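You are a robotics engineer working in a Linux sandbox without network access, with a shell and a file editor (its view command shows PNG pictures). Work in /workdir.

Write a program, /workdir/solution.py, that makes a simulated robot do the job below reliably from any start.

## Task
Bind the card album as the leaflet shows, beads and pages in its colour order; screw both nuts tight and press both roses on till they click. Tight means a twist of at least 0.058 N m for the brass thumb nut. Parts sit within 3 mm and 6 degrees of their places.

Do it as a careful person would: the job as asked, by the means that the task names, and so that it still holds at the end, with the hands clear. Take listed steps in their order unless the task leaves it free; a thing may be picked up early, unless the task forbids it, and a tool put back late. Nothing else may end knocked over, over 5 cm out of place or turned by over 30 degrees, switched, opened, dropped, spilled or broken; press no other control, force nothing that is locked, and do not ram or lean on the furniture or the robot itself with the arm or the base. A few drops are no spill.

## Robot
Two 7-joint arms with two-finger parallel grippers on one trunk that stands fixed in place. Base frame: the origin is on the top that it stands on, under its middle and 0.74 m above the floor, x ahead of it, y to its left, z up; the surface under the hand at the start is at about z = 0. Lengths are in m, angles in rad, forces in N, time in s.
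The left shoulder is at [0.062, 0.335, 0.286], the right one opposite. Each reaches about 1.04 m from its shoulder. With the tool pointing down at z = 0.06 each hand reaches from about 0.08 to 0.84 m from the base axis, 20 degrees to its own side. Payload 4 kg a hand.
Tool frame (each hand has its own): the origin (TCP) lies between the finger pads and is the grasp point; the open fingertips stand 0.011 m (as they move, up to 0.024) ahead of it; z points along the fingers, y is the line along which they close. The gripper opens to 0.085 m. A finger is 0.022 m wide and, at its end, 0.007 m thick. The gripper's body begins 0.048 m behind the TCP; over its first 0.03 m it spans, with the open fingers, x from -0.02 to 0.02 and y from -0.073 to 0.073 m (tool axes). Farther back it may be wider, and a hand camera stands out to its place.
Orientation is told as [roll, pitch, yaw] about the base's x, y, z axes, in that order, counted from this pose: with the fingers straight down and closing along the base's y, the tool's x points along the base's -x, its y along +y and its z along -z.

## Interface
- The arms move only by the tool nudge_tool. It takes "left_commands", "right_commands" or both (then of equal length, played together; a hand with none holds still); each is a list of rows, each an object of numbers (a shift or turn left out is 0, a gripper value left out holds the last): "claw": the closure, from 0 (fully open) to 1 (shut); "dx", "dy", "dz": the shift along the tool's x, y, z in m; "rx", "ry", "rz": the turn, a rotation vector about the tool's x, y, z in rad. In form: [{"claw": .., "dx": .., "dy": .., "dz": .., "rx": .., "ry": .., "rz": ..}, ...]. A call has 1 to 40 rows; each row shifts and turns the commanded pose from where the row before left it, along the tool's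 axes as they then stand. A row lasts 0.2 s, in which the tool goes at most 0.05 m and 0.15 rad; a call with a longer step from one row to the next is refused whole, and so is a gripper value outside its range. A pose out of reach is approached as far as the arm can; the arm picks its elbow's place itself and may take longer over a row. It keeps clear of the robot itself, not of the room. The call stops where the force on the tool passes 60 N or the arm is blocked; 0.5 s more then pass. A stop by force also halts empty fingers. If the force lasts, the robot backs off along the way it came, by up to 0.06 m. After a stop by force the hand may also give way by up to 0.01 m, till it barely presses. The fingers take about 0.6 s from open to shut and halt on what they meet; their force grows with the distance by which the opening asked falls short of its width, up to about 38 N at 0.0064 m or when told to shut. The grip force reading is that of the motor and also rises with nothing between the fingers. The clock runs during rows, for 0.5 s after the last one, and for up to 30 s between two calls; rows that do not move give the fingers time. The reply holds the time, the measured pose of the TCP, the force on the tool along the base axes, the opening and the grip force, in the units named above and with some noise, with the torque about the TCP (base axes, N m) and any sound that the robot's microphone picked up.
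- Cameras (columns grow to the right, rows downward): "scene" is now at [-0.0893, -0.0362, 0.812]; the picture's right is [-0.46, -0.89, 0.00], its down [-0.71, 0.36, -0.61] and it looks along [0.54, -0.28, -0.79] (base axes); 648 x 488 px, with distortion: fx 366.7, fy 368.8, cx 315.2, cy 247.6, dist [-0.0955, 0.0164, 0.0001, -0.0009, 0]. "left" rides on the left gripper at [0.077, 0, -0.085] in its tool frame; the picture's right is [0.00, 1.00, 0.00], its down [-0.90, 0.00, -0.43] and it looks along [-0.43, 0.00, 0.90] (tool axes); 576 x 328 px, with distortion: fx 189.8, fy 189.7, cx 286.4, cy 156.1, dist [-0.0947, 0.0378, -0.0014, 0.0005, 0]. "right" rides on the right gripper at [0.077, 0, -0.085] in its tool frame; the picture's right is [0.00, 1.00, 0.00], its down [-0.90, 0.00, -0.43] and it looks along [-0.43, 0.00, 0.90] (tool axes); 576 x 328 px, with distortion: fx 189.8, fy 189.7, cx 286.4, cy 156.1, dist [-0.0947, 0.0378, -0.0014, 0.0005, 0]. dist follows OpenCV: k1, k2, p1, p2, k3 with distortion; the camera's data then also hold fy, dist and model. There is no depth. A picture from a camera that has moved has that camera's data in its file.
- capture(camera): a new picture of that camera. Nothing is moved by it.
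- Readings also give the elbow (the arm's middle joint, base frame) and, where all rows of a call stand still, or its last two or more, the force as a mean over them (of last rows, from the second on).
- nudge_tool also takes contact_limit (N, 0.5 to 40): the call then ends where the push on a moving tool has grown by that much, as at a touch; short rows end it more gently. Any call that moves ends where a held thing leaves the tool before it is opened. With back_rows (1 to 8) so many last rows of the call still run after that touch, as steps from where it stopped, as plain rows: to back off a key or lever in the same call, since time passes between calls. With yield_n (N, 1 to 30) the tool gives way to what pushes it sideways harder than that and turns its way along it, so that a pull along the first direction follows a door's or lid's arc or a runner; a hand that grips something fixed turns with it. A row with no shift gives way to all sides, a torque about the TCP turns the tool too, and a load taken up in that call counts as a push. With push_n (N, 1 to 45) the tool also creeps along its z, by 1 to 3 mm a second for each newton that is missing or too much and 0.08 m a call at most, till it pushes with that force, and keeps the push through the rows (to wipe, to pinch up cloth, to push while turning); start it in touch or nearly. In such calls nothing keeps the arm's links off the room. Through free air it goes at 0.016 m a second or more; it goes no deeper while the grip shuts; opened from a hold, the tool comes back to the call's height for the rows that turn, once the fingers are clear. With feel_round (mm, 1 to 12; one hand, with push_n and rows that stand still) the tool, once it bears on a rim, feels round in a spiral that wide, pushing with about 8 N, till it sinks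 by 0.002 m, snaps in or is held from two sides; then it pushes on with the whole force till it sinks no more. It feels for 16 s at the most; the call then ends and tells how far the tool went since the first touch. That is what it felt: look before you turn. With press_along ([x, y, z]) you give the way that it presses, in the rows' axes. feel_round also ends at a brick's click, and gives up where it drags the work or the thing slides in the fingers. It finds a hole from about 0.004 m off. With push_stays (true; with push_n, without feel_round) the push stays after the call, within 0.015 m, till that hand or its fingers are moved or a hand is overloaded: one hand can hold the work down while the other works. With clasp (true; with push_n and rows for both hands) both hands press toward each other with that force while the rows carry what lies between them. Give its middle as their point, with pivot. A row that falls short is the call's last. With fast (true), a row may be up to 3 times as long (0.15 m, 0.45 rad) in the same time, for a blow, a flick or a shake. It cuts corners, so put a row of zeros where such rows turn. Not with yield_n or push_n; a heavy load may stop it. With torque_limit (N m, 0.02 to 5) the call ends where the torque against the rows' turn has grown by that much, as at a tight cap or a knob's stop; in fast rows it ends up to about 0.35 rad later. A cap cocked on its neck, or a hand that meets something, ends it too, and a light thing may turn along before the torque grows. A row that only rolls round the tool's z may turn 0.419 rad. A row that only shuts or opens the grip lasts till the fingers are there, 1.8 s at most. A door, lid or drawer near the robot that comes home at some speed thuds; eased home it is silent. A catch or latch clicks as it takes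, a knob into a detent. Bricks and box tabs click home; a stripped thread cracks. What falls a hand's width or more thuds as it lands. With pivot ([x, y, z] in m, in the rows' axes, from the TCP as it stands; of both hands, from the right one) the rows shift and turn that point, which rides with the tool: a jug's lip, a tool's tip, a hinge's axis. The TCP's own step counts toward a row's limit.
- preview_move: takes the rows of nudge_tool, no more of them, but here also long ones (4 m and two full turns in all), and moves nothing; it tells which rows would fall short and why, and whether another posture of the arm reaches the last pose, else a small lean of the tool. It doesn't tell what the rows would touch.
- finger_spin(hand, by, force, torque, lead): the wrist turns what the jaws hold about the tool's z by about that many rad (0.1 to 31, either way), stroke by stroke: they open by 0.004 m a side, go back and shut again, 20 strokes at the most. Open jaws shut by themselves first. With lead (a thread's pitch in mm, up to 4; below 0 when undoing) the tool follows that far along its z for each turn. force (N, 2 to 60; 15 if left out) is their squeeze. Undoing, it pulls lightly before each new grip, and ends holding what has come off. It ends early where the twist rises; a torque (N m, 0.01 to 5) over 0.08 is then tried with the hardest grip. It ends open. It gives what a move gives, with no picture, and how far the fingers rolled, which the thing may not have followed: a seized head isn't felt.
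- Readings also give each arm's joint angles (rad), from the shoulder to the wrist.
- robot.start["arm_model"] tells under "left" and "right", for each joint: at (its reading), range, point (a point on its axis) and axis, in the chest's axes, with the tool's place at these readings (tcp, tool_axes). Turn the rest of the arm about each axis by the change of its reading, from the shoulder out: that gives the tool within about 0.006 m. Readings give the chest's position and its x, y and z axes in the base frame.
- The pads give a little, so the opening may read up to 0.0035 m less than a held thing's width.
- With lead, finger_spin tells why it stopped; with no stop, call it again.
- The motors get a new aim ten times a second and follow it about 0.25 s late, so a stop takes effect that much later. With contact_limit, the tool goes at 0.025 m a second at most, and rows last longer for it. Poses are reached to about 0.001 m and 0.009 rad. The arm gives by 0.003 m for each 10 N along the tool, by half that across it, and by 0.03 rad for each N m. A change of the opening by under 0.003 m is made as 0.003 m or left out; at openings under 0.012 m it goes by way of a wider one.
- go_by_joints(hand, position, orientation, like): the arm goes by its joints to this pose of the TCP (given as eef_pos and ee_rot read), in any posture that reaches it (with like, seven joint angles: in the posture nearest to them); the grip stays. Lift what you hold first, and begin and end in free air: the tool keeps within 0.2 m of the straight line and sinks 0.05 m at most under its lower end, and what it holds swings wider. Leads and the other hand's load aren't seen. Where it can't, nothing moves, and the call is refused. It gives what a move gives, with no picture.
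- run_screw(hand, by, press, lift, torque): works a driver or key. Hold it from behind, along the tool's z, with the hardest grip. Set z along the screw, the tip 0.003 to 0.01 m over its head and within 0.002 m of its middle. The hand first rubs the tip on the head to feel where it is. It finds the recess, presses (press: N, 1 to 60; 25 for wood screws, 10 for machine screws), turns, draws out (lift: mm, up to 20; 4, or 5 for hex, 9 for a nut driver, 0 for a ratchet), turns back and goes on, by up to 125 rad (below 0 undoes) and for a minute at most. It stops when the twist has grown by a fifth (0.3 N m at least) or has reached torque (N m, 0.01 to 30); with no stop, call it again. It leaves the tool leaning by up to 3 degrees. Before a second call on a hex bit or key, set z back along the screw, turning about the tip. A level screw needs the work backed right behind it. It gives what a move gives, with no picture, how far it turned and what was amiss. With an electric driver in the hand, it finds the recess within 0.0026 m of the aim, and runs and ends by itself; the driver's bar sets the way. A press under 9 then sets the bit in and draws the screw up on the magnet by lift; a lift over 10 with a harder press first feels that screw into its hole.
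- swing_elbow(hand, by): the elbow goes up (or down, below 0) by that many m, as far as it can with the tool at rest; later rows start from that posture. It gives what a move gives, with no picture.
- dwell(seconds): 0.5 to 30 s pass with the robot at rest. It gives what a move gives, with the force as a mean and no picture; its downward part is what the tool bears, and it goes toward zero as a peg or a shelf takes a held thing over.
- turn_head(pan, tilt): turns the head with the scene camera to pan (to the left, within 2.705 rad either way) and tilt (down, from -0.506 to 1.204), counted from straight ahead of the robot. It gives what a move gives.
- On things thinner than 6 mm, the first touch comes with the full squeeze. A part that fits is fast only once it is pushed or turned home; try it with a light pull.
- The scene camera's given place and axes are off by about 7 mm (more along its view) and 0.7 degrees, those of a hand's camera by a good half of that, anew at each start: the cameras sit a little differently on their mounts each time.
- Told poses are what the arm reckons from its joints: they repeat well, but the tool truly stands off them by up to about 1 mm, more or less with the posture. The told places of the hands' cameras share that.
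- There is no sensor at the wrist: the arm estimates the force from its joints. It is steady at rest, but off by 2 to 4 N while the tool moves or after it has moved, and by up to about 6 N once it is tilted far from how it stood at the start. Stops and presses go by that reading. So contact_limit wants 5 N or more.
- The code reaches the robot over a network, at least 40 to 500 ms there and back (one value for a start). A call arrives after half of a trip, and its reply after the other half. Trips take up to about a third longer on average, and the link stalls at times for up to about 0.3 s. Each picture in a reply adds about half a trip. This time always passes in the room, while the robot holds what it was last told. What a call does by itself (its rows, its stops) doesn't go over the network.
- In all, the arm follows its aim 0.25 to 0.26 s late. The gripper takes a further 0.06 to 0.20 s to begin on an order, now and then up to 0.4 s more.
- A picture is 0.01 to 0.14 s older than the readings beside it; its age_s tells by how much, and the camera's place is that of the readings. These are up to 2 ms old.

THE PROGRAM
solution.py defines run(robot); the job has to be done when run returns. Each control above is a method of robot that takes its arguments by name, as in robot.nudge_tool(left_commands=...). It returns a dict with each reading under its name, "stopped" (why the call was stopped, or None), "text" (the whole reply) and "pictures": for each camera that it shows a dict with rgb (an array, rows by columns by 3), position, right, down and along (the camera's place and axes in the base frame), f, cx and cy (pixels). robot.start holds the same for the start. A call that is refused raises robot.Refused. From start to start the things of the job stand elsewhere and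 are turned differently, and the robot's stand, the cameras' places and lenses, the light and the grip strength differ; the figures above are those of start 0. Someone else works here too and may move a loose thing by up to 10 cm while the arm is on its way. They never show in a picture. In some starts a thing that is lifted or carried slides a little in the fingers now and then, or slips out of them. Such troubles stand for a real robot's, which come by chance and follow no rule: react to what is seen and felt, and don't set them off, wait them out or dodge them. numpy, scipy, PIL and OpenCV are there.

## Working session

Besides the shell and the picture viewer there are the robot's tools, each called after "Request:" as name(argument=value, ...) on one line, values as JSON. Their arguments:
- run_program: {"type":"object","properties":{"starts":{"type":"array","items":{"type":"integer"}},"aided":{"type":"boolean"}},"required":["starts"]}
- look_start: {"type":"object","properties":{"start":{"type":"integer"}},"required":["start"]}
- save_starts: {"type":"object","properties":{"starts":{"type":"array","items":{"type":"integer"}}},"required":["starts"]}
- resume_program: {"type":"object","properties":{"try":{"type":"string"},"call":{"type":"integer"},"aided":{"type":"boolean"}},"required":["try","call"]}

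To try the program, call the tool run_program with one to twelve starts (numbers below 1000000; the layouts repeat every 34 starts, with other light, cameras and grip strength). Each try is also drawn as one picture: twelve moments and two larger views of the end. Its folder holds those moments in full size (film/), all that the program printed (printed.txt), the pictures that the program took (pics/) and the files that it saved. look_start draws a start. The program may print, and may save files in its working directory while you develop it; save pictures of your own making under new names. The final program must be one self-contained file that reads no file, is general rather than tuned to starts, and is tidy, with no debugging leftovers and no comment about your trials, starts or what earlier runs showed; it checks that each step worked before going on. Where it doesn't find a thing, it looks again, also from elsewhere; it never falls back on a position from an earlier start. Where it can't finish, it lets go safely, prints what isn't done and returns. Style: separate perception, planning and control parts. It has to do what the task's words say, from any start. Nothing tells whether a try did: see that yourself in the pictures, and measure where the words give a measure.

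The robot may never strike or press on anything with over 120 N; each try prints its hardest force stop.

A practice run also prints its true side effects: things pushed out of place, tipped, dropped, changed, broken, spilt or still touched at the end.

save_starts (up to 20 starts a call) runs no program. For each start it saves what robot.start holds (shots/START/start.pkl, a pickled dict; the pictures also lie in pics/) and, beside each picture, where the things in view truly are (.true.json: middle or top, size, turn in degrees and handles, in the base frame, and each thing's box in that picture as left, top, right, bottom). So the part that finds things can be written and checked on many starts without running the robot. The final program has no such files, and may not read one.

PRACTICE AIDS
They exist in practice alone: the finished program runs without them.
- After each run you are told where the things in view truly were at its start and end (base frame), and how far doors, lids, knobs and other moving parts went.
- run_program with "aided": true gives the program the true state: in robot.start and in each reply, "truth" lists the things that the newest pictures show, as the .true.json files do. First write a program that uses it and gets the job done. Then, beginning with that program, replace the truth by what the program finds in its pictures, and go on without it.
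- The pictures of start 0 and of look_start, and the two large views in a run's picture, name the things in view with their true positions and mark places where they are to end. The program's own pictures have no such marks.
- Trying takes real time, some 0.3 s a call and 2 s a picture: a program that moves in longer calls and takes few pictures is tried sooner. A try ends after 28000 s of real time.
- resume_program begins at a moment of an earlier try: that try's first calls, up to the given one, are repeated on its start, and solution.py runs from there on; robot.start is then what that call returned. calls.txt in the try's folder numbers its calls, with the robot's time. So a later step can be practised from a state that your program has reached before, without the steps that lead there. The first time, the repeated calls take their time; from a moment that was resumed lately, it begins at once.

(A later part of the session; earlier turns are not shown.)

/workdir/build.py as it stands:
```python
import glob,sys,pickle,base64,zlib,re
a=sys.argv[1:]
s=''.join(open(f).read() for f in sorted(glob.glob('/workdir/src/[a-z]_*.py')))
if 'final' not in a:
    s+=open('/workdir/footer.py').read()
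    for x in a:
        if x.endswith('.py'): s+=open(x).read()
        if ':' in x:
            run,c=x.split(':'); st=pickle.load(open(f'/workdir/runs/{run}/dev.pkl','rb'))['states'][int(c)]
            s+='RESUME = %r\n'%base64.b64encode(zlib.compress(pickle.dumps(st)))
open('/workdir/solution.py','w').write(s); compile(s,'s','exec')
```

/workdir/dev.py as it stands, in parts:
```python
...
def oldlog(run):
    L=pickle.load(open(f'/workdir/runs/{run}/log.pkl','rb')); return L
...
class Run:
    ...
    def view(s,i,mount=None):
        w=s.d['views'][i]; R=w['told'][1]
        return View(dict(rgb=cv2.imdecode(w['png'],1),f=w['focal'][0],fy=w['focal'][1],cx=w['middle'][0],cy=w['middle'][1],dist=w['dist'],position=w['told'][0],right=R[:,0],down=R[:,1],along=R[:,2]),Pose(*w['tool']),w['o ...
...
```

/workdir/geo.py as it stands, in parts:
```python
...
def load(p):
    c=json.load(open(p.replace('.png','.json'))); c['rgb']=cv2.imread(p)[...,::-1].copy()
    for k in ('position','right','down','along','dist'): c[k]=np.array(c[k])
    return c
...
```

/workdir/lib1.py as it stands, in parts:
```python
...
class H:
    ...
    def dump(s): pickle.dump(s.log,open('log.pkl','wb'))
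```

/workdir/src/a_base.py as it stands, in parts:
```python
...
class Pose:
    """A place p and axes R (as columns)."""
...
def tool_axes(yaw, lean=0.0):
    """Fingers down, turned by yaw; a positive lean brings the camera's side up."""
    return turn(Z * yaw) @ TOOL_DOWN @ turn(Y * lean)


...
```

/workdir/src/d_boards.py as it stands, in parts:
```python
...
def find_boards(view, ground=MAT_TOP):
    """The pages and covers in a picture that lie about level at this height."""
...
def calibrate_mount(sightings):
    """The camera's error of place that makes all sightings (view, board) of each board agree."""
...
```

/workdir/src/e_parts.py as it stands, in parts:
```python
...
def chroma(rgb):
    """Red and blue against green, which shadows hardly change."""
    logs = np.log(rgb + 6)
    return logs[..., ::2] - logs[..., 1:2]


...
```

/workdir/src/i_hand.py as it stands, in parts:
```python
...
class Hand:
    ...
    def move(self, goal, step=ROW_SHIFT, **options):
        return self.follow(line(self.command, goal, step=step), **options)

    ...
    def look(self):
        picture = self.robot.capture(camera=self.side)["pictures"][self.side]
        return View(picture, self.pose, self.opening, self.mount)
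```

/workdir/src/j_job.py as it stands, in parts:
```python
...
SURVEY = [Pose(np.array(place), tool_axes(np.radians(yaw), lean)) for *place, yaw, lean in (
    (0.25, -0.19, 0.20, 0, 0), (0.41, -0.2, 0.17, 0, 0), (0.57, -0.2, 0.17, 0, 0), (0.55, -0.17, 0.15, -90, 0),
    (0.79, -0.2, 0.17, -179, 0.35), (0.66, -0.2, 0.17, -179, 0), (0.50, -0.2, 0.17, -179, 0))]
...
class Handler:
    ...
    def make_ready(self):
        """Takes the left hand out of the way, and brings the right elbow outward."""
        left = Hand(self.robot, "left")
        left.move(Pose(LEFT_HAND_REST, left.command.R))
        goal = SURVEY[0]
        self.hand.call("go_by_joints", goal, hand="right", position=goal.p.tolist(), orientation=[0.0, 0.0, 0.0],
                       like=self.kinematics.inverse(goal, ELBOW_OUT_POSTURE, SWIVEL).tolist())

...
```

View /workdir/v/007_start0.png

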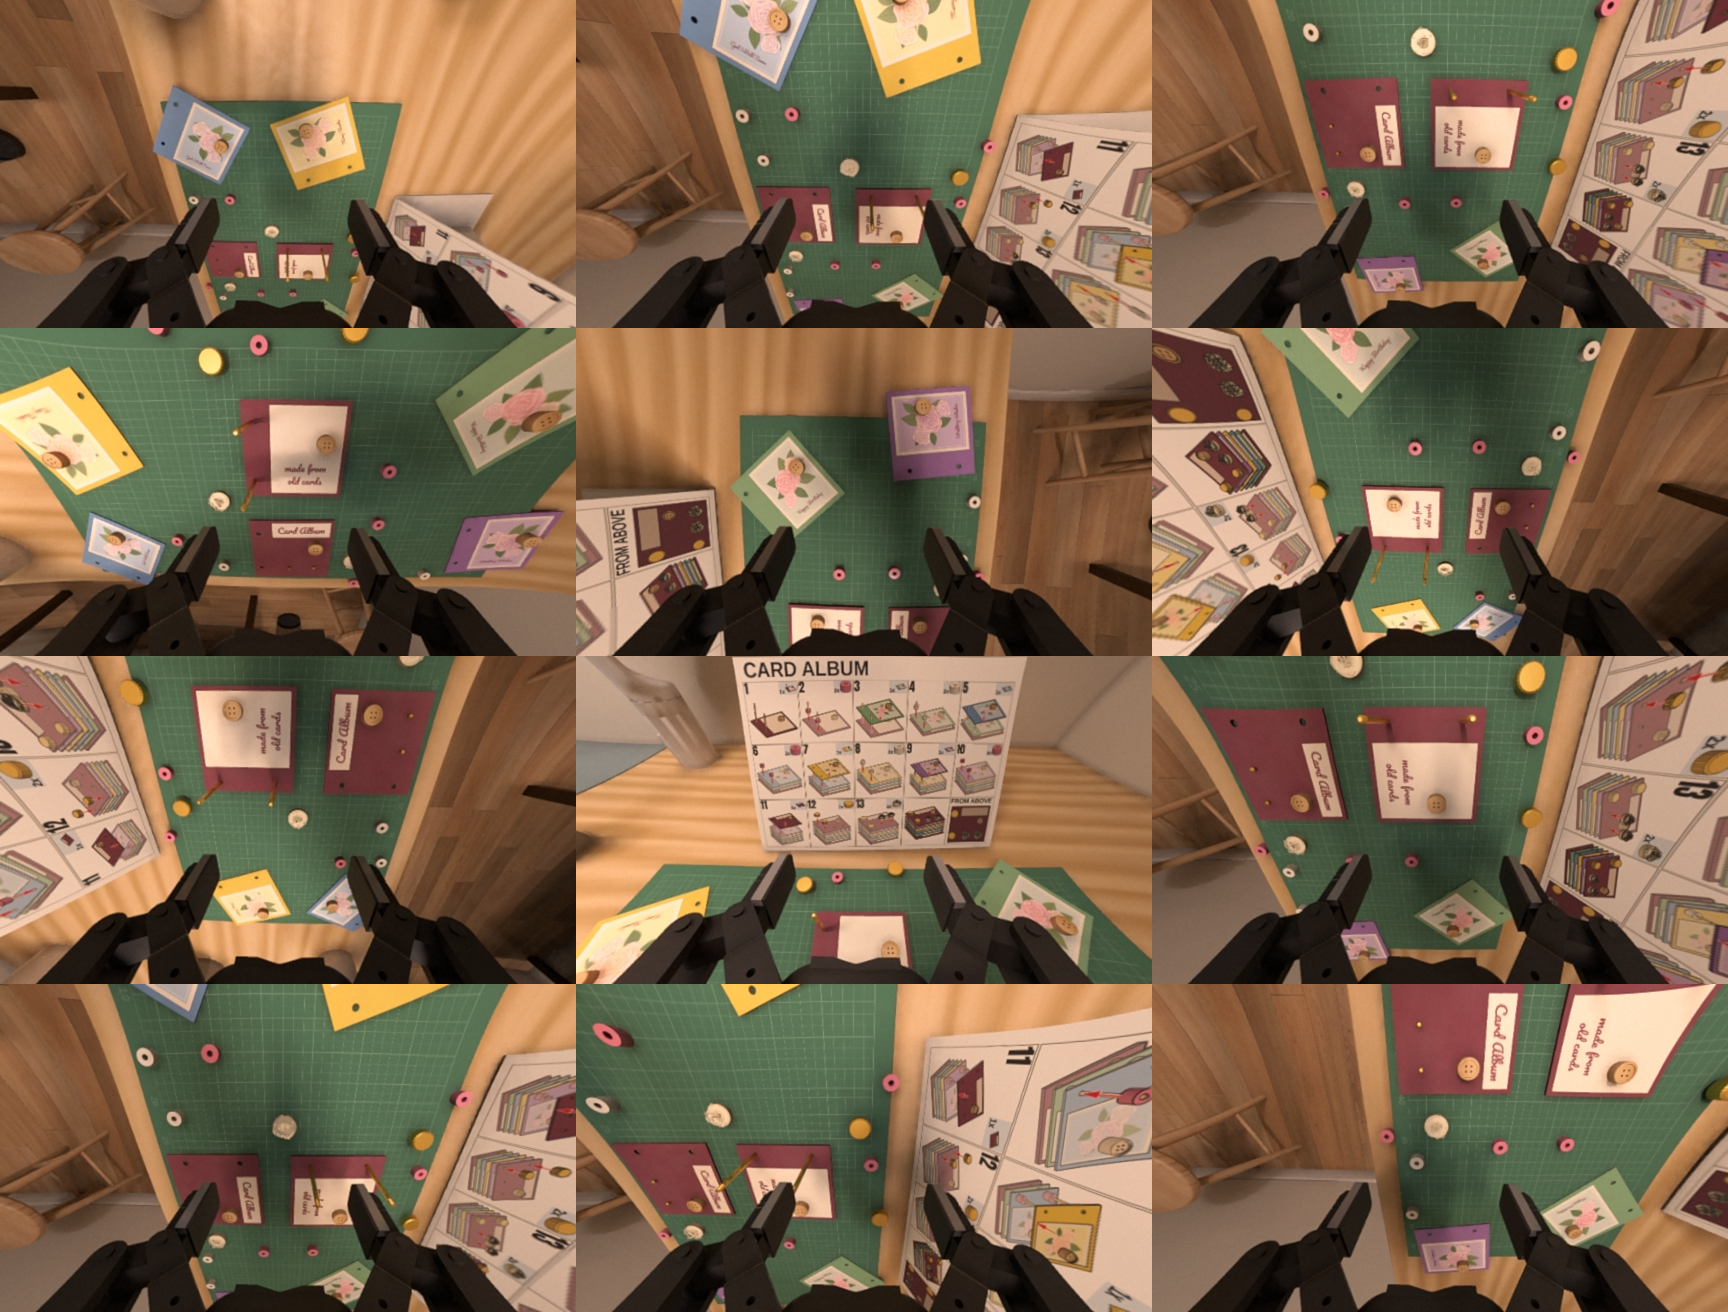

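View /workdir/v/007_start31.png

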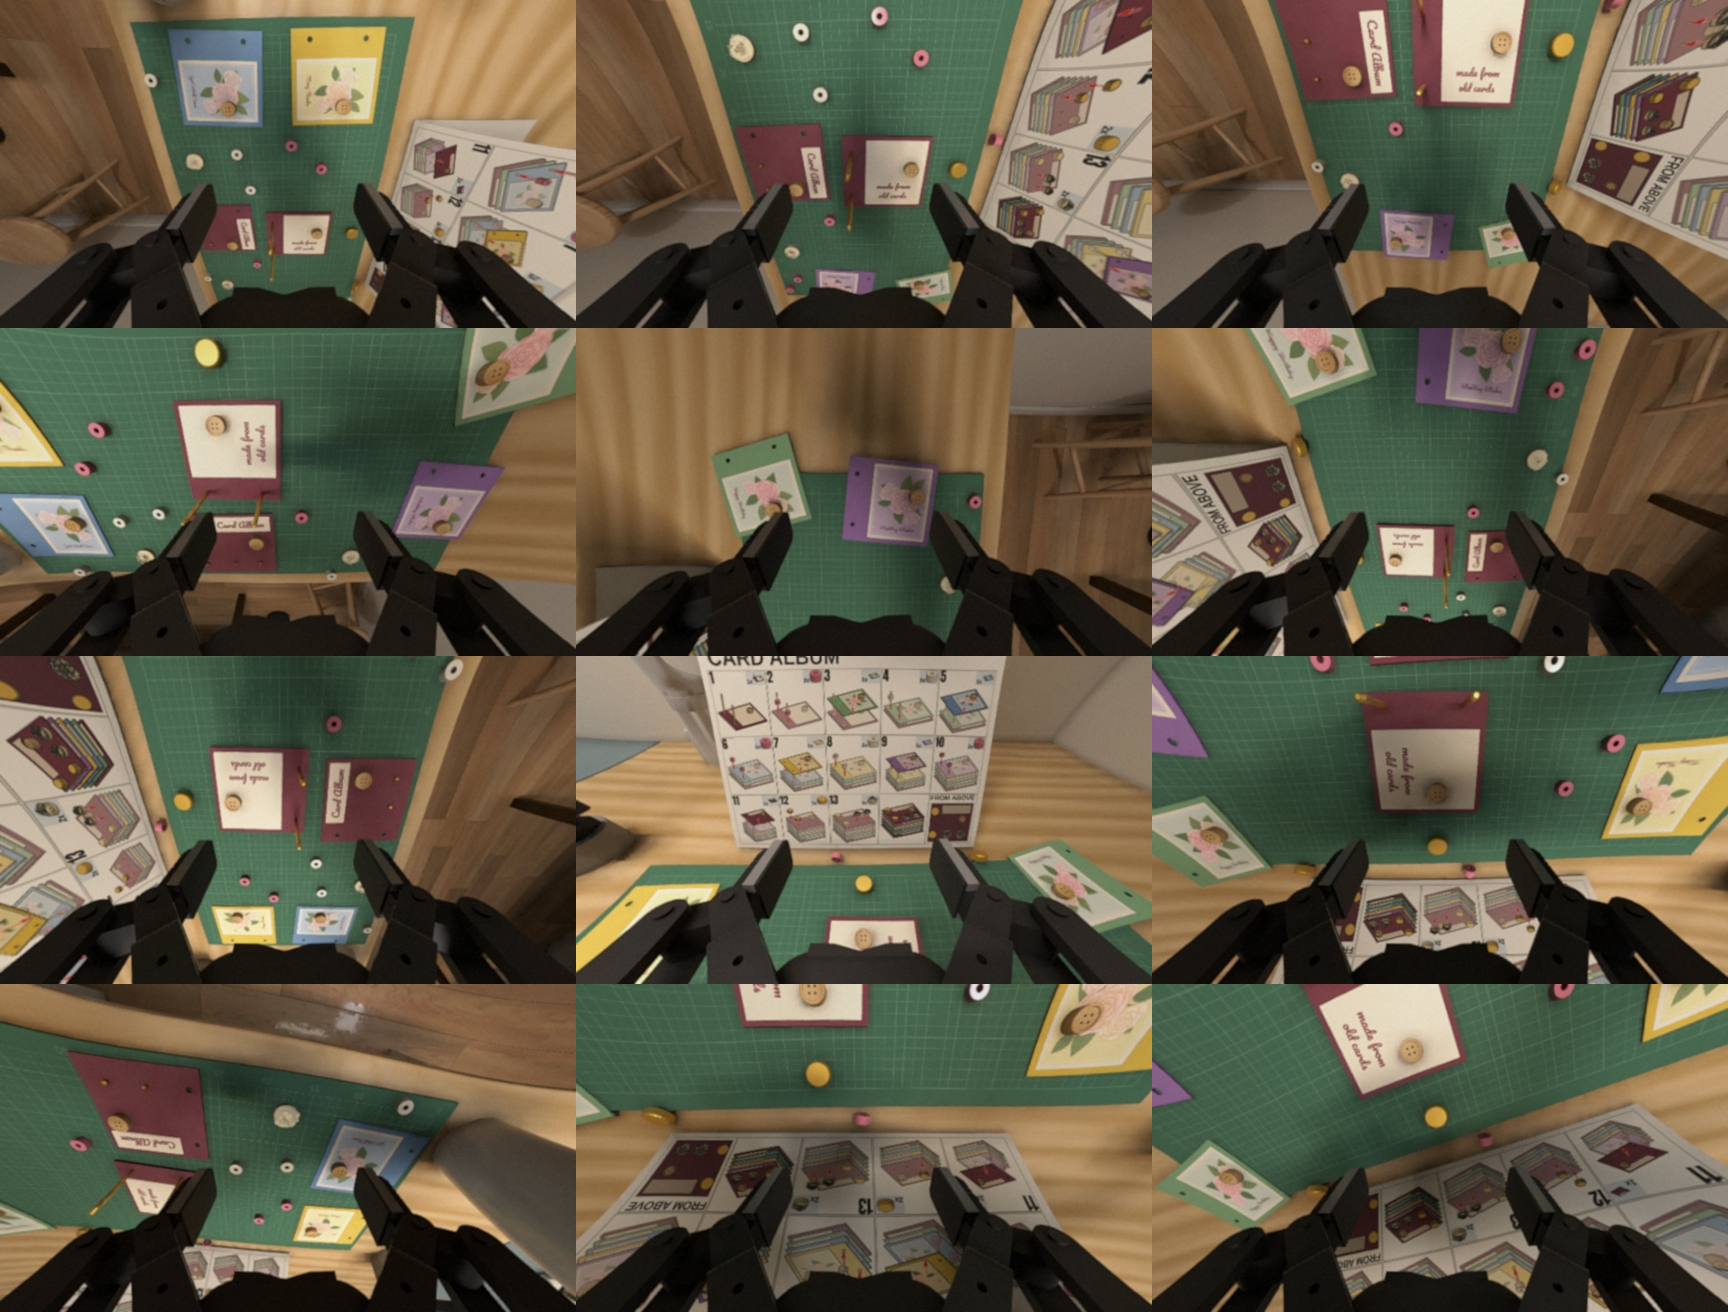

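```bash
cd /workdir; cat > t4.py <<'E'
from dev import *
def matshade(views):
    s=np.vstack([chroma(v.rgb[::3,::3][(v.clear[::3,::3]>0)&(v.rgb[::3,::3,1]>35)]) for v in views])
    s=s[(s[:,0]<-0.05)&(s[:,1]<0.15)]
    H,a,b=np.histogram2d(*s.T,bins=[np.arange(-1.2,0,.02),np.arange(-.8,.2,.02)]); H=cv2.GaussianBlur(H,(0,0),1.5); i,j=np.unravel_index(H.argmax(),H.shape)
    return np.array([a[i]+.01,b[j]+.01]),np.median(s,0)
cal=pickle.load(open('cal.pkl','rb')); print(list(cal))
D={}
for n in ['005_start1','005_start12','006_start16','006_start2','006_start25','006_start31','006_start33','006_start7']:
    L=oldlog(n); print(n,type(L),len(L), type(L[0]), [type(x) for x in L[0]] if isinstance(L[0],tuple) else '')
    break
print(json.load(open(glob.glob('shots/0/pics/*scene*.true.json')[0])))
E
python t4.py | cut -c1-1500
```

```text
['005_start12', '005_start1', '006_start2', '006_start7', '006_start16', '006_start31', '006_start33', '006_start25']
005_start1 <class 'list'> 16 <class 'tuple'> [<class 'dict'>, <class 'dict'>]
{'time_s': 0.0, 'things': [{'name': 'album back cover', 'centre': [0.56, -0.15, 0.044], 'size': [0.125, 0.12, 0.077], 'yaw': 0.0, 'tilt': 0, 'foot_top_z': [0.006, 0.083], 'box': [221, 223, 276, 270]}, {'name': 'spacer bead', 'centre': [0.522, -0.04, 0.011], 'size': [0.017, 0.017, 0.01], 'yaw': 46.0, 'tilt': 0, 'foot_top_z': [0.006, 0.016], 'box': [210, 266, 218, 274]}, {'name': 'spacer bead', 'centre': [0.673, -0.388, 0.005], 'size': [0.017, 0.017, 0.01], 'yaw': -113.0, 'tilt': 0, 'foot_top_z': [0.0, 0.01], 'box': [304, 191, 310, 197]}, {'name': 'album page', 'centre': [0.803, -0.091, 0.012], 'size': [0.125, 0.12, 0.012], 'yaw': -47.0, 'tilt': 0, 'foot_top_z': [0.006, 0.019], 'box': [177, 180, 230, 217]}, {'name': 'spacer bead', 'centre': [0.794,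 -0.364, 0.011], 'size': [0.017, 0.017, 0.01], 'yaw': -126.0, 'tilt': 0, 'foot_top_z': [0.006, 0.016], 'box': [281, 169, 287, 175]}, {'name': 'spacer bead', 'centre': [0.383, -0.358, 0.011], 'size': [0.017, 0.017, 0.01], 'yaw': -155.0, 'tilt': 0, 'foot_top_z': [0.006, 0.016], 'box': [341, 261, 347, 268]}, {'name': 'album page', 'centre': [0.27, -0.329, 0.012], 'size': [0.125, 0.12, 0.012], 'yaw': 59.0, 'tilt': 0, 'foot_top_z': [0.006, 0.019], 'box': [329, 281, 381, 327]}, {'name': 'spacer bead', 'centre': [0.423, -0.022, 0.011], 'size': [0.017, 0.017, 0.01], 'yaw': 118.0, 'tilt': 0, 'foot_top_z': [0.006, 0.016], 'box': [215, 298, 223, 306]}, {'name': 'spacer bead', 'centre': [0.68, -0.171, 0.011], 'size': [0.017, 0.017, 0.01], 'yaw': 
```

```bash
cd /workdir; cat > exp2.py <<'E'
def EXPERIMENT(b):
    b.make_ready()
    for pose in SURVEY:
        b.hand.move(pose); b.hand.look()
    b.hand.move(Pose(np.array([0.55, -0.12, 0.19]), tool_axes(-np.pi / 2, 1.2))); b.hand.look()
E
python build.py exp2.py
```

```text
(no output)
```

Request:
run_program(starts=[105,106,107,108,110,111,112,113,115,116,117,119], aided=true)

```text
start 105: the program ran to its end; ended at 35 s after 18 calls; force stops 0; side effects: none; picture: runs/008_start105/film.png
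truly, at the start (base frame, m): album back cover middle [0.61, -0.15, 0.044], turned 0.0 degrees; spacer bead middle [0.442, -0.088, 0.011], turned -51.0 degrees; spacer bead middle [0.725, -0.165, 0.011], turned -159.0 degrees; album page middle [0.853, -0.122, 0.012], turned -85.0 degrees; spacer bead middle [0.747, -0.297, 0.011], turned -12.0 degrees; spacer bead middle [0.367, -0.372, 0.011], turned -42.0 degrees; album page middle [0.261, -0.277, 0.012], turned 75.0 degrees; spacer bead middle [0.521, -0.056, 0.011], turned -103.0 degrees; spacer bead middle [0.716, -0.212, 0.011], turned -176.0 degrees; album page middle [0.335, -0.115, 0.012], turned 1.0 degrees; spacer bead middle [0.472, -0.201, 0.011], turned 170.0 degrees; spacer bead middle [0.48, -0.33, 0.011], turned 98.0 degrees; album page middle [0.879, -0.302, 0.012], turned 64.0 degrees; spacer bead middle [0.493, -0.248, 0.011], turned -7.0 degrees; spacer bead middle [0.432, -0.331, 0.011], turned 129.0 degrees; album front cover middle [0.615, -0.333, 0.013], turned -163.0 degrees
truly, at the end (base frame, m): album back cover middle [0.61, -0.15, 0.044], turned 0.0 degrees; spacer bead middle [0.442, -0.088, 0.011], turned -51.0 degrees; spacer bead middle [0.725, -0.165, 0.011], turned -159.0 degrees; album page middle [0.853, -0.122, 0.012], turned -85.0 degrees; spacer bead middle [0.747, -0.297, 0.011], turned -12.0 degrees; spacer bead middle [0.367, -0.372, 0.011], turned -42.0 degrees; album page middle [0.261, -0.277, 0.012], turned 75.0 degrees; spacer bead middle [0.521, -0.056, 0.011], turned -103.0 degrees; album page middle [0.335, -0.115, 0.012], turned 1.0 degrees; spacer bead middle [0.472, -0.201, 0.011], turned 170.0 degrees; spacer bead middle [0.48, -0.33, 0.011], turned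 98.0 degrees; album page middle [0.879, -0.302, 0.012], turned 64.0 degrees; spacer bead middle [0.493, -0.248, 0.011], turned -7.0 degrees; spacer bead middle [0.432, -0.331, 0.011], turned 129.0 degrees; album front cover middle [0.615, -0.333, 0.013], turned -163.0 degrees; brass thumb nut middle [0.703, -0.091, 0.013], turned 167.0 degrees

start 106: the program ran to its end; ended at 34 s after 18 calls; force stops 0; side effects: none; picture: runs/008_start106/film.png
truly, at the start (base frame, m): album back cover middle [0.553, -0.147, 0.044], turned 1.0 degrees; spacer bead middle [0.372, -0.022, 0.011], turned 112.0 degrees; spacer bead middle [0.792, -0.379, 0.009], turned -48.0 degrees; album page middle [0.828, -0.108, 0.012], turned 3.0 degrees; spacer bead middle [0.395, -0.229, 0.011], turned -59.0 degrees; spacer bead middle [0.273, -0.374, 0.011], turned 65.0 degrees; album page middle [0.28, -0.276, 0.012], turned -2.0 degrees; spacer bead middle [0.464, -0.043, 0.011], turned 24.0 degrees; spacer bead middle [0.688, -0.311, 0.011], turned 114.0 degrees; album page middle [0.278, -0.116, 0.012], turned 2.0 degrees; spacer bead middle [0.454, -0.389, 0.008], turned -172.0 degrees; album page middle [0.892, -0.279, 0.012], turned 175.0 degrees; spacer bead middle [0.412, -0.334, 0.011], turned 121.0 degrees; spacer bead middle [0.672, -0.218, 0.011], turned 52.0 degrees; album front cover middle [0.548, -0.336, 0.013], turned -99.0 degrees; brass thumb nut middle [0.414, -0.058, 0.013], turned -167.0 degrees
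truly, at the end (base frame, m): album back cover middle [0.553, -0.147, 0.044], turned 1.0 degrees; spacer bead middle [0.372, -0.022, 0.011], turned 112.0 degrees; album page middle [0.828, -0.108, 0.012], turned 3.0 degrees; spacer bead middle [0.395, -0.229, 0.011], turned -59.0 degrees; spacer bead middle [0.273, -0.374, 0.011], turned 65.0 degrees; album page middle [0.28, -0.276, 0.012], turned -2.0 degrees; spacer bead middle [0.464, -0.043, 0.011], turned 24.0 degrees; spacer bead middle [0.688, -0.311, 0.011], turned 114.0 degrees; album page middle [0.278, -0.116, 0.012], turned 2.0 degrees; spacer bead middle [0.454, -0.389, 0.008], turned -172.0 degrees; spacer bead middle [0.851, -0.016, 0.011], turned -96.0 degrees; album page middle [0.892, -0.279, 0.012], turned 175.0 degrees; spacer bead middle [0.412, -0.334, 0.011], turned 121.0 degrees; spacer bead middle [0.672, -0.218, 0.011], turned 52.0 degrees; album front cover middle [0.548, -0.336, 0.013], turned -99.0 degrees; brass thumb nut middle [0.414, -0.058, 0.013], turned -167.0 degrees

start 107: the program ran to its end; ended at 37 s after 18 calls; force stops 0; side effects: none; picture: runs/008_start107/film.png
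truly, at the start (base frame, m): album back cover middle [0.56, -0.15, 0.044], turned 0.0 degrees; spacer bead middle [0.4, -0.069, 0.011], turned 173.0 degrees; spacer bead middle [0.707, -0.166, 0.011], turned -8.0 degrees; album page middle [0.863, -0.101, 0.012], turned -149.0 degrees; spacer bead middle [0.699, -0.23, 0.011], turned 83.0 degrees; spacer bead middle [0.46, -0.281, 0.011], turned -82.0 degrees; album page middle [0.299, -0.326, 0.012], turned -34.0 degrees; spacer bead middle [0.445, -0.107, 0.011], turned -13.0 degrees; spacer bead middle [0.651, -0.197, 0.011], turned 148.0 degrees; album page middle [0.285, -0.115, 0.012], turned 1.0 degrees; spacer bead middle [0.671, -0.313, 0.011], turned 153.0 degrees; spacer bead middle [0.688, -0.271, 0.011], turned -60.0 degrees; album page middle [0.835, -0.275, 0.012], turned -2.0 degrees; spacer bead middle [0.454, -0.223, 0.011], turned -160.0 degrees; spacer bead middle [0.411, -0.385, 0.009], turned 93.0 degrees; album front cover middle [0.56, -0.31, 0.013], turned 1.0 degrees
truly, at the end (base frame, m): album back cover middle [0.56, -0.15, 0.044], turned 0.0 degrees; spacer bead middle [0.4, -0.069, 0.011], turned 173.0 degrees; album page middle [0.863, -0.101, 0.012], turned -149.0 degrees; spacer bead middle [0.699, -0.23, 0.011], turned 83.0 degrees; spacer bead middle [0.46, -0.281, 0.011], turned -82.0 degrees; album page middle [0.299, -0.326, 0.012], turned -34.0 degrees; spacer bead middle [0.445, -0.107, 0.011], turned -13.0 degrees; spacer bead middle [0.651, -0.197, 0.011], turned 148.0 degrees; album page middle [0.285, -0.115, 0.012], turned 1.0 degrees; spacer bead middle [0.671, -0.313, 0.011], turned 153.0 degrees; spacer bead middle [0.688, -0.271, 0.011], turned -60.0 degrees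; album page middle [0.835, -0.275, 0.012], turned -2.0 degrees; spacer bead middle [0.454, -0.223, 0.011], turned -160.0 degrees; spacer bead middle [0.411, -0.385, 0.009], turned 93.0 degrees; album front cover middle [0.56, -0.31, 0.013], turned 1.0 degrees; brass thumb nut middle [0.531, -0.033, 0.013], turned 82.0 degrees

start 108: the program ran to its end; ended at 35 s after 18 calls; force stops 0; side effects: none; picture: runs/008_start108/film.png
truly, at the start (base frame, m): album back cover middle [0.56, -0.15, 0.044], turned 0.0 degrees; spacer bead middle [0.649, -0.096, 0.011], turned -122.0 degrees; spacer bead middle [0.8, -0.375, 0.011], turned 144.0 degrees; album page middle [0.887, -0.062, 0.012], turned 117.0 degrees; spacer bead middle [0.748, -0.291, 0.011], turned 161.0 degrees; spacer bead middle [0.4, -0.318, 0.011], turned -2.0 degrees; album page middle [0.232, -0.277, 0.012], turned -37.0 degrees; spacer bead middle [0.704, -0.01, 0.005], turned -89.0 degrees; spacer bead middle [0.747, -0.252, 0.011], turned 66.0 degrees; album page middle [0.287, -0.087, 0.012], turned 157.0 degrees; spacer bead middle [0.389, -0.247, 0.011], turned -56.0 degrees; spacer bead middle [0.652, -0.193, 0.011], turned -38.0 degrees; album page middle [0.835, -0.241, 0.012], turned -91.0 degrees; spacer bead middle [0.628, -0.345, 0.011], turned 50.0 degrees; spacer bead middle [0.428, -0.204, 0.011], turned -6.0 degrees; album front cover middle [0.505, -0.326, 0.013], turned -173.0 degrees
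truly, at the end (base frame, m): album back cover middle [0.56, -0.15, 0.044], turned 0.0 degrees; spacer bead middle [0.649, -0.096, 0.011], turned -122.0 degrees; spacer bead middle [0.8, -0.375, 0.011], turned 144.0 degrees; album page middle [0.887, -0.062, 0.012], turned 117.0 degrees; spacer bead middle [0.748, -0.291, 0.011], turned 161.0 degrees; spacer bead middle [0.4, -0.318, 0.011], turned -2.0 degrees; album page middle [0.232, -0.277, 0.012], turned -37.0 degrees; spacer bead middle [0.704, -0.01, 0.005], turned -89.0 degrees; spacer bead middle [0.747, -0.252, 0.011], turned 66.0 degrees; album page middle [0.287, -0.087, 0.012], turned 157.0 degrees; spacer bead middle [0.389, -0.247, 0.011], turned -56.0 degrees; spacer bead middle [0.652, -0.193, 0.011], turned -38.0 degrees; album page middle [0.835, -0.241, 0.012], turned -91.0 degrees; spacer bead middle [0.628, -0.345, 0.011], turned 50.0 degrees; spacer bead middle [0.428, -0.204, 0.011], turned -6.0 degrees; album front cover middle [0.505, -0.326, 0.013], turned -173.0 degrees

start 110: the program ran to its end; ended at 31 s after 18 calls; force stops 0; side effects: none; picture: runs/008_start110/film.png
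truly, at the start (base frame, m): album back cover middle [0.56, -0.15, 0.044], turned 0.0 degrees; spacer bead middle [0.58, -0.048, 0.011], turned 170.0 degrees; spacer bead middle [0.647, -0.361, 0.011], turned 162.0 degrees; album page middle [0.9, -0.054, 0.012], turned -87.0 degrees; spacer bead middle [0.463, -0.217, 0.011], turned 164.0 degrees; spacer bead middle [0.378, -0.335, 0.011], turned -6.0 degrees; album page middle [0.199, -0.314, 0.011], turned -86.0 degrees; spacer bead middle [0.662, -0.06, 0.011], turned -84.0 degrees; spacer bead middle [0.452, -0.283, 0.011], turned -66.0 degrees; album page middle [0.285, -0.115, 0.012], turned 1.0 degrees; spacer bead middle [0.24, -0.027, 0.011], turned 67.0 degrees; spacer bead middle [0.412, -0.25, 0.011], turned 81.0 degrees; album page middle [0.879, -0.22, 0.012], turned -136.0 degrees; spacer bead middle [0.293, -0.371, 0.011], turned -26.0 degrees; spacer bead middle [0.716, -0.206, 0.011], turned -117.0 degrees; album front cover middle [0.556, -0.292, 0.013], turned -97.0 degrees
truly, at the end (base frame, m): album back cover middle [0.56, -0.15, 0.044], turned 0.0 degrees; spacer bead middle [0.58, -0.048, 0.011], turned 170.0 degrees; spacer bead middle [0.647, -0.361, 0.011], turned 162.0 degrees; album page middle [0.9, -0.054, 0.012], turned -87.0 degrees; spacer bead middle [0.463, -0.217, 0.011], turned 164.0 degrees; spacer bead middle [0.378, -0.335, 0.011], turned -6.0 degrees; album page middle [0.199, -0.314, 0.011], turned -86.0 degrees; spacer bead middle [0.662, -0.06, 0.011], turned -84.0 degrees; spacer bead middle [0.452, -0.283, 0.011], turned -66.0 degrees; album page middle [0.285, -0.115, 0.012], turned 1.0 degrees; spacer bead middle [0.24, -0.027, 0.011], turned 67.0 degrees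; spacer bead middle [0.412, -0.25, 0.011], turned 81.0 degrees; album page middle [0.879, -0.22, 0.012], turned -136.0 degrees; spacer bead middle [0.293, -0.371, 0.011], turned -26.0 degrees; album front cover middle [0.556, -0.292, 0.013], turned -97.0 degrees; brass thumb nut middle [0.494, -0.029, 0.013], turned 170.0 degrees

start 111: the program ran to its end; ended at 37 s after 18 calls; force stops 0; side effects: none; picture: runs/008_start111/film.png
truly, at the start (base frame, m): album back cover middle [0.56, -0.15, 0.044], turned 0.0 degrees; spacer bead middle [0.423, -0.015, 0.009], turned -93.0 degrees; spacer bead middle [0.696, -0.371, 0.011], turned 160.0 degrees; album page middle [0.839, -0.091, 0.012], turned -82.0 degrees; spacer bead middle [0.703, -0.191, 0.011], turned 95.0 degrees; spacer bead middle [0.423, -0.338, 0.011], turned -117.0 degrees; album page middle [0.203, -0.278, 0.012], turned -110.0 degrees; spacer bead middle [0.402, -0.079, 0.011], turned 126.0 degrees; spacer bead middle [0.716, -0.27, 0.011], turned -160.0 degrees; album page middle [0.285, -0.115, 0.012], turned 1.0 degrees; spacer bead middle [0.388, -0.21, 0.011], turned 34.0 degrees; spacer bead middle [0.651, -0.203, 0.011], turned 86.0 degrees; album page middle [0.85, -0.25, 0.012], turned 103.0 degrees; spacer bead middle [0.652, -0.27, 0.011], turned -139.0 degrees; spacer bead middle [0.384, -0.334, 0.011], turned -144.0 degrees; album front cover middle [0.56, -0.31, 0.013], turned 1.0 degrees
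truly, at the end (base frame, m): album back cover middle [0.56, -0.15, 0.044], turned 0.0 degrees; spacer bead middle [0.423, -0.015, 0.009], turned -93.0 degrees; spacer bead middle [0.696, -0.371, 0.011], turned 160.0 degrees; album page middle [0.839, -0.091, 0.012], turned -82.0 degrees; spacer bead middle [0.703, -0.191, 0.011], turned 95.0 degrees; spacer bead middle [0.423, -0.338, 0.011], turned -117.0 degrees; album page middle [0.203, -0.278, 0.012], turned -110.0 degrees; spacer bead middle [0.402, -0.079, 0.011], turned 126.0 degrees; spacer bead middle [0.716, -0.27, 0.011], turned -160.0 degrees; album page middle [0.285, -0.115, 0.012], turned 1.0 degrees; spacer bead middle [0.388, -0.21, 0.011], turned 34.0 degrees; spacer bead middle [0.651, -0.203, 0.011], turned 86.0 degrees; album page middle [0.85, -0.25, 0.012], turned 103.0 degrees; spacer bead middle [0.652, -0.27, 0.011], turned -139.0 degrees; spacer bead middle [0.384, -0.334, 0.011], turned -144.0 degrees; album front cover middle [0.56, -0.31, 0.013], turned 1.0 degrees

start 112: the program ran to its end; ended at 36 s after 18 calls; force stops 0; side effects: none; picture: runs/008_start112/film.png
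truly, at the start (base frame, m): album back cover middle [0.57, -0.152, 0.044], turned -1.0 degrees; spacer bead middle [0.418, -0.072, 0.011], turned 53.0 degrees; spacer bead middle [0.728, -0.383, 0.011], turned -88.0 degrees; album page middle [0.887, -0.07, 0.012], turned 137.0 degrees; spacer bead middle [0.738, -0.242, 0.011], turned 171.0 degrees; spacer bead middle [0.469, -0.303, 0.011], turned -19.0 degrees; album page middle [0.267, -0.312, 0.012], turned 58.0 degrees; spacer bead middle [0.385, -0.026, 0.011], turned -38.0 degrees; spacer bead middle [0.746, -0.349, 0.011], turned 65.0 degrees; album page middle [0.296, -0.112, 0.012], turned 0.0 degrees; spacer bead middle [0.396, -0.189, 0.011], turned -92.0 degrees; spacer bead middle [0.429, -0.359, 0.011], turned -75.0 degrees; album page middle [0.888, -0.259, 0.012], turned -40.0 degrees; spacer bead middle [0.444, -0.204, 0.011], turned 142.0 degrees; spacer bead middle [0.452, -0.26, 0.011], turned -20.0 degrees; album front cover middle [0.567, -0.312, 0.013], turned 0.0 degrees
truly, at the end (base frame, m): album back cover middle [0.57, -0.152, 0.044], turned -1.0 degrees; spacer bead middle [0.418, -0.072, 0.011], turned 53.0 degrees; spacer bead middle [0.728, -0.383, 0.011], turned -88.0 degrees; album page middle [0.887, -0.07, 0.012], turned 137.0 degrees; spacer bead middle [0.738, -0.242, 0.011], turned 171.0 degrees; spacer bead middle [0.469, -0.303, 0.011], turned -19.0 degrees; album page middle [0.267, -0.312, 0.012], turned 58.0 degrees; spacer bead middle [0.385, -0.026, 0.011], turned -38.0 degrees; spacer bead middle [0.746, -0.349, 0.011], turned 65.0 degrees; album page middle [0.296, -0.112, 0.012], turned 0.0 degrees; spacer bead middle [0.396, -0.189, 0.011], turned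 -92.0 degrees; spacer bead middle [0.429, -0.359, 0.011], turned -75.0 degrees; album page middle [0.888, -0.259, 0.012], turned -40.0 degrees; spacer bead middle [0.444, -0.204, 0.011], turned 142.0 degrees; spacer bead middle [0.452, -0.26, 0.011], turned -20.0 degrees; album front cover middle [0.567, -0.312, 0.013], turned 0.0 degrees

start 113: the program ran to its end; ended at 36 s after 18 calls; force stops 0; side effects: none; picture: runs/008_start113/film.png
truly, at the start (base frame, m): album back cover middle [0.534, -0.17, 0.044], turned -92.0 degrees; spacer bead middle [0.438, -0.135, 0.011], turned -40.0 degrees; spacer bead middle [0.847, -0.359, 0.011], turned 99.0 degrees; album page middle [0.809, -0.085, 0.012], turned 4.0 degrees; spacer bead middle [0.735, -0.259, 0.011], turned 157.0 degrees; spacer bead middle [0.435, -0.386, 0.011], turned 68.0 degrees; album page middle [0.291, -0.341, 0.012], turned -95.0 degrees; spacer bead middle [0.472, -0.075, 0.011], turned 49.0 degrees; spacer bead middle [0.647, -0.389, 0.008], turned -7.0 degrees; album page middle [0.269, -0.129, 0.012], turned 3.0 degrees; spacer bead middle [0.416, -0.347, 0.011], turned -105.0 degrees; spacer bead middle [0.434, -0.288, 0.011], turned 162.0 degrees; album page middle [0.824, -0.271, 0.012], turned 0.0 degrees; spacer bead middle [0.334, -0.224, 0.011], turned 151.0 degrees; spacer bead middle [0.646, -0.287, 0.011], turned 122.0 degrees; album front cover middle [0.55, -0.315, 0.013], turned 3.0 degrees
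truly, at the end (base frame, m): album back cover middle [0.534, -0.17, 0.044], turned -92.0 degrees; spacer bead middle [0.438, -0.135, 0.011], turned -40.0 degrees; album page middle [0.809, -0.085, 0.012], turned 4.0 degrees; spacer bead middle [0.435, -0.386, 0.011], turned 68.0 degrees; album page middle [0.291, -0.341, 0.012], turned -95.0 degrees; spacer bead middle [0.472, -0.075, 0.011], turned 49.0 degrees; spacer bead middle [0.647, -0.389, 0.008], turned -7.0 degrees; album page middle [0.269, -0.129, 0.012], turned 3.0 degrees; spacer bead middle [0.416, -0.347, 0.011], turned -105.0 degrees; spacer bead middle [0.434, -0.288, 0.011], turned 162.0 degrees; album page middle [0.824, -0.271, 0.012], turned 0.0 degrees; spacer bead middle [0.334, -0.224, 0.011], turned 151.0 degrees; spacer bead middle [0.646, -0.287, 0.011], turned 122.0 degrees; album front cover middle [0.55, -0.315, 0.013], turned 3.0 degrees; brass thumb nut middle [0.669, -0.102, 0.013], turned -171.0 degrees; brass thumb nut middle [0.626, -0.041, 0.013], turned -11.0 degrees

start 115: the program ran to its end; ended at 38 s after 18 calls; force stops 0; side effects: none; picture: runs/008_start115/film.png
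truly, at the start (base frame, m): album back cover middle [0.56, -0.15, 0.044], turned 0.0 degrees; spacer bead middle [0.441, -0.026, 0.011], turned -58.0 degrees; spacer bead middle [0.452, -0.279, 0.011], turned 109.0 degrees; album page middle [0.9, -0.068, 0.012], turned 97.0 degrees; spacer bead middle [0.734, -0.359, 0.011], turned -88.0 degrees; spacer bead middle [0.376, -0.233, 0.011], turned 24.0 degrees; album page middle [0.21, -0.296, 0.012], turned 41.0 degrees; spacer bead middle [0.674, -0.05, 0.011], turned -76.0 degrees; spacer bead middle [0.795, -0.376, 0.011], turned -36.0 degrees; album page middle [0.285, -0.115, 0.012], turned 1.0 degrees; spacer bead middle [0.44, -0.16, 0.011], turned 0.0 degrees; spacer bead middle [0.408, -0.276, 0.011], turned 1.0 degrees; album page middle [0.847, -0.252, 0.012], turned -1.0 degrees; spacer bead middle [0.39, -0.16, 0.011], turned 0.0 degrees; spacer bead middle [0.341, -0.218, 0.011], turned 14.0 degrees; album front cover middle [0.56, -0.31, 0.013], turned 1.0 degrees
truly, at the end (base frame, m): album back cover middle [0.56, -0.15, 0.044], turned 0.0 degrees; spacer bead middle [0.441, -0.026, 0.011], turned -58.0 degrees; spacer bead middle [0.452, -0.279, 0.011], turned 109.0 degrees; album page middle [0.9, -0.068, 0.012], turned 97.0 degrees; spacer bead middle [0.734, -0.359, 0.011], turned -88.0 degrees; spacer bead middle [0.376, -0.233, 0.011], turned 24.0 degrees; album page middle [0.21, -0.296, 0.012], turned 41.0 degrees; spacer bead middle [0.674, -0.05, 0.011], turned -76.0 degrees; spacer bead middle [0.795, -0.376, 0.011], turned -36.0 degrees; album page middle [0.285, -0.115, 0.012], turned 1.0 degrees; spacer bead middle [0.44, -0.16, 0.011], turned 0.0 degrees; spacer bead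 middle [0.408, -0.276, 0.011], turned 1.0 degrees; album page middle [0.847, -0.252, 0.012], turned -1.0 degrees; spacer bead middle [0.39, -0.16, 0.011], turned 0.0 degrees; spacer bead middle [0.341, -0.218, 0.011], turned 14.0 degrees; album front cover middle [0.56, -0.31, 0.013], turned 1.0 degrees

start 116: the program ran to its end; ended at 35 s after 18 calls; force stops 0; side effects: none; picture: runs/008_start116/film.png
truly, at the start (base frame, m): album back cover middle [0.559, -0.15, 0.044], turned -1.0 degrees; spacer bead middle [0.636, -0.059, 0.011], turned 85.0 degrees; spacer bead middle [0.677, -0.305, 0.011], turned -114.0 degrees; album page middle [0.867, -0.077, 0.012], turned -4.0 degrees; spacer bead middle [0.465, -0.265, 0.011], turned -127.0 degrees; spacer bead middle [0.434, -0.33, 0.011], turned -77.0 degrees; album page middle [0.214, -0.321, 0.012], turned 142.0 degrees; spacer bead middle [0.408, -0.022, 0.011], turned 19.0 degrees; spacer bead middle [0.733, -0.285, 0.011], turned -153.0 degrees; album page middle [0.285, -0.109, 0.012], turned 0.0 degrees; spacer bead middle [0.725, -0.328, 0.011], turned -44.0 degrees; spacer bead middle [0.407, -0.251, 0.011], turned 132.0 degrees; album page middle [0.864, -0.293, 0.012], turned -64.0 degrees; spacer bead middle [0.463, -0.207, 0.011], turned 34.0 degrees; spacer bead middle [0.392, -0.356, 0.011], turned -54.0 degrees; album front cover middle [0.556, -0.309, 0.013], turned 0.0 degrees
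truly, at the end (base frame, m): album back cover middle [0.559, -0.15, 0.044], turned -1.0 degrees; spacer bead middle [0.636, -0.059, 0.011], turned 85.0 degrees; spacer bead middle [0.677, -0.305, 0.011], turned -114.0 degrees; album page middle [0.867, -0.077, 0.012], turned -4.0 degrees; spacer bead middle [0.465, -0.265, 0.011], turned -127.0 degrees; spacer bead middle [0.434, -0.33, 0.011], turned -77.0 degrees; album page middle [0.214, -0.321, 0.012], turned 142.0 degrees; spacer bead middle [0.408, -0.022, 0.011], turned 19.0 degrees; album page middle [0.285, -0.109, 0.012], turned 0.0 degrees; spacer bead middle [0.725, -0.328, 0.011], turned -44.0 degrees; spacer bead middle [0.407, -0.251, 0.011], turned 132.0 degrees; album page middle [0.864, -0.293, 0.012], turned -64.0 degrees; spacer bead middle [0.463, -0.207, 0.011], turned 34.0 degrees; spacer bead middle [0.392, -0.356, 0.011], turned -54.0 degrees; album front cover middle [0.556, -0.309, 0.013], turned 0.0 degrees; brass thumb nut middle [0.534, -0.031, 0.013], turned -97.0 degrees

start 117: the program ran to its end; ended at 39 s after 18 calls; force stops 0; side effects: none; picture: runs/008_start117/film.png
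truly, at the start (base frame, m): album back cover middle [0.56, -0.15, 0.044], turned 0.0 degrees; spacer bead middle [0.378, -0.146, 0.011], turned -121.0 degrees; spacer bead middle [0.716, -0.246, 0.011], turned -111.0 degrees; album page middle [0.888, -0.081, 0.012], turned -71.0 degrees; spacer bead middle [0.749, -0.172, 0.011], turned -16.0 degrees; spacer bead middle [0.339, -0.367, 0.011], turned -145.0 degrees; album page middle [0.229, -0.295, 0.012], turned 146.0 degrees; spacer bead middle [0.704, -0.1, 0.011], turned -59.0 degrees; spacer bead middle [0.792, -0.364, 0.011], turned -82.0 degrees; album page middle [0.285, -0.115, 0.012], turned 1.0 degrees; spacer bead middle [0.427, -0.181, 0.011], turned 121.0 degrees; spacer bead middle [0.661, -0.31, 0.011], turned -178.0 degrees; album page middle [0.835, -0.275, 0.012], turned -2.0 degrees; spacer bead middle [0.42, -0.275, 0.011], turned -101.0 degrees; spacer bead middle [0.469, -0.264, 0.011], turned -102.0 degrees; album front cover middle [0.56, -0.31, 0.013], turned 1.0 degrees
truly, at the end (base frame, m): album back cover middle [0.56, -0.15, 0.044], turned 0.0 degrees; spacer bead middle [0.378, -0.146, 0.011], turned -121.0 degrees; spacer bead middle [0.716, -0.246, 0.011], turned -111.0 degrees; album page middle [0.888, -0.081, 0.012], turned -71.0 degrees; spacer bead middle [0.749, -0.172, 0.011], turned -16.0 degrees; spacer bead middle [0.339, -0.367, 0.011], turned -145.0 degrees; album page middle [0.229, -0.295, 0.012], turned 146.0 degrees; spacer bead middle [0.704, -0.1, 0.011], turned -59.0 degrees; spacer bead middle [0.792, -0.364, 0.011], turned -82.0 degrees; album page middle [0.285, -0.115, 0.012], turned 1.0 degrees; spacer bead middle [0.427, -0.181, 0.011], turned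 121.0 degrees; spacer bead middle [0.661, -0.31, 0.011], turned -178.0 degrees; album page middle [0.835, -0.275, 0.012], turned -2.0 degrees; spacer bead middle [0.42, -0.275, 0.011], turned -101.0 degrees; spacer bead middle [0.469, -0.264, 0.011], turned -102.0 degrees; album front cover middle [0.56, -0.31, 0.013], turned 1.0 degrees

start 119: the program ran to its end; ended at 38 s after 18 calls; force stops 0; side effects: none; picture: runs/008_start119/film.png
truly, at the start (base frame, m): album back cover middle [0.56, -0.15, 0.044], turned 0.0 degrees; spacer bead middle [0.617, -0.058, 0.011], turned -179.0 degrees; spacer bead middle [0.711, -0.244, 0.011], turned -48.0 degrees; album page middle [0.898, -0.077, 0.012], turned 16.0 degrees; spacer bead middle [0.658, -0.254, 0.011], turned 44.0 degrees; spacer bead middle [0.368, -0.292, 0.011], turned 113.0 degrees; album page middle [0.232, -0.279, 0.012], turned -126.0 degrees; spacer bead middle [0.382, -0.066, 0.011], turned 27.0 degrees; spacer bead middle [0.737, -0.187, 0.011], turned -47.0 degrees; album page middle [0.285, -0.115, 0.012], turned 1.0 degrees; spacer bead middle [0.44, -0.16, 0.011], turned 0.0 degrees; spacer bead middle [0.677, -0.338, 0.011], turned -153.0 degrees; album page middle [0.826, -0.299, 0.012], turned 169.0 degrees; spacer bead middle [0.363, -0.365, 0.011], turned 60.0 degrees; spacer bead middle [0.648, -0.194, 0.011], turned 108.0 degrees; album front cover middle [0.56, -0.31, 0.013], turned 1.0 degrees
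truly, at the end (base frame, m): album back cover middle [0.56, -0.15, 0.044], turned 0.0 degrees; spacer bead middle [0.617, -0.058, 0.011], turned -179.0 degrees; spacer bead middle [0.711, -0.244, 0.011], turned -48.0 degrees; album page middle [0.898, -0.077, 0.012], turned 16.0 degrees; spacer bead middle [0.658, -0.254, 0.011], turned 44.0 degrees; spacer bead middle [0.368, -0.292, 0.011], turned 113.0 degrees; album page middle [0.232, -0.279, 0.012], turned -126.0 degrees; spacer bead middle [0.382, -0.066, 0.011], turned 27.0 degrees; spacer bead middle [0.737, -0.187, 0.011], turned -47.0 degrees; album page middle [0.285, -0.115, 0.012], turned 1.0 degrees; spacer bead middle [0.44, -0.16, 0.011], turned 0.0 degrees; spacer bead middle [0.677, -0.338, 0.011], turned -153.0 degrees; album page middle [0.826, -0.299, 0.012], turned 169.0 degrees; spacer bead middle [0.363, -0.365, 0.011], turned 60.0 degrees; spacer bead middle [0.648, -0.194, 0.011], turned 108.0 degrees; album front cover middle [0.56, -0.31, 0.013], turned 1.0 degrees
```

```bash
cd /workdir; cat > mkdata.py <<'E'
from dev import *
def matshade(views):
    s=np.vstack([chroma(v.rgb[::3,::3][(v.clear[::3,::3]>0)&(v.rgb[::3,::3,1]>35)]) for v in views])
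    s=s[(s[:,0]<-0.05)&(s[:,1]<0.15)]
    return np.median(s,0)
D={}
for d in sorted(glob.glob('runs/008_*')):
    n=os.path.basename(d); r=Run(n); V=[r.view(i,np.zeros(6)) for i in range(r.n)]
    T=[]
    for l in r.log:
        t=l[3].get('truth') or []
        if isinstance(t,dict): t=t['things']
        for x in t:
            if not any(y['name']==x['name'] and np.linalg.norm(np.subtract(y['centre'],x['centre']))<.004 for y in T): T.append(x)
    from collections import Counter
    S=[(v,b) for v in V[:7] for b in find_boards(v)]; m=calibrate_mount(S)
    D[n]=dict(truth=T,mount=m,shade=matshade(V[:7]))
    print(n,len(T),list(Counter(x['name'] for x in T).values()),len(S),m*1e3,D[n]['shade'])
pickle.dump(D,open('data.pkl','wb')); print(set(x['name'] for x in T))
E
python mkdata.py
```

```text
008_start105 18 [1, 10, 4, 1, 1, 1] 19 [-1.5566  0.0921  5.8688 -6.7155 -2.5491 -2.0226] [-0.3421 -0.2268]
008_start106 18 [1, 10, 4, 1, 2] 23 [-0.6736  0.5174  0.9826  0.7742  2.076  -6.1306] [-0.3425 -0.2263]
008_start107 17 [1, 10, 4, 1, 1] 22 [-1.1393  0.7663 11.9039  2.1787 10.1453 -8.9638] [-0.4122 -0.1679]
008_start108 16 [1, 10, 4, 1] 21 [ 3.0379 -2.7548  2.8752  2.6146  4.6009  0.3089] [-0.3814 -0.1993]
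008_start110 17 [1, 10, 4, 1, 1] 19 [ 3.2128 -0.6721 -1.8134  4.4097  3.5921 -6.7038] [-0.3277 -0.2729]
008_start111 16 [1, 10, 4, 1] 20 [ 0.7581  1.193  -6.3873 -2.2816  2.891   1.9604] [-0.3314 -0.2231]
008_start112 16 [1, 10, 4, 1] 20 [ 2.0576  0.282   5.2248  8.9796 -7.3077 -3.1597] [-0.2917 -0.2536]
008_start113 18 [1, 10, 4, 1, 2] 23 [ 1.2495  4.0425  4.3659 -3.9446 -0.5852 -3.6024] [-0.3629 -0.2185]
008_start115 16 [1, 10, 4, 1] 21 [ 3.0126  1.0915 -1.7251  2.0042  2.5071 -0.6885] [-0.3295 -0.2657]
008_start116 17 [1, 10, 4, 1, 1] 20 [-3.5367 -4.9426 -7.8594 -1.8896  0.4481  1.8757] [-0.3421 -0.2252]
008_start117 16 [1, 10, 4, 1] 22 [-0.2595  0.1131  2.467  -1.1505 -2.7798  0.6613] [-0.3279 -0.2041]
008_start119 16 [1, 10, 4, 1] 22 [0.9395 5.8609 6.856  5.6232 3.809  0.1357] [-0.3385 -0.2076]
{'album back cover', 'album front cover', 'spacer bead', 'album page'}
```

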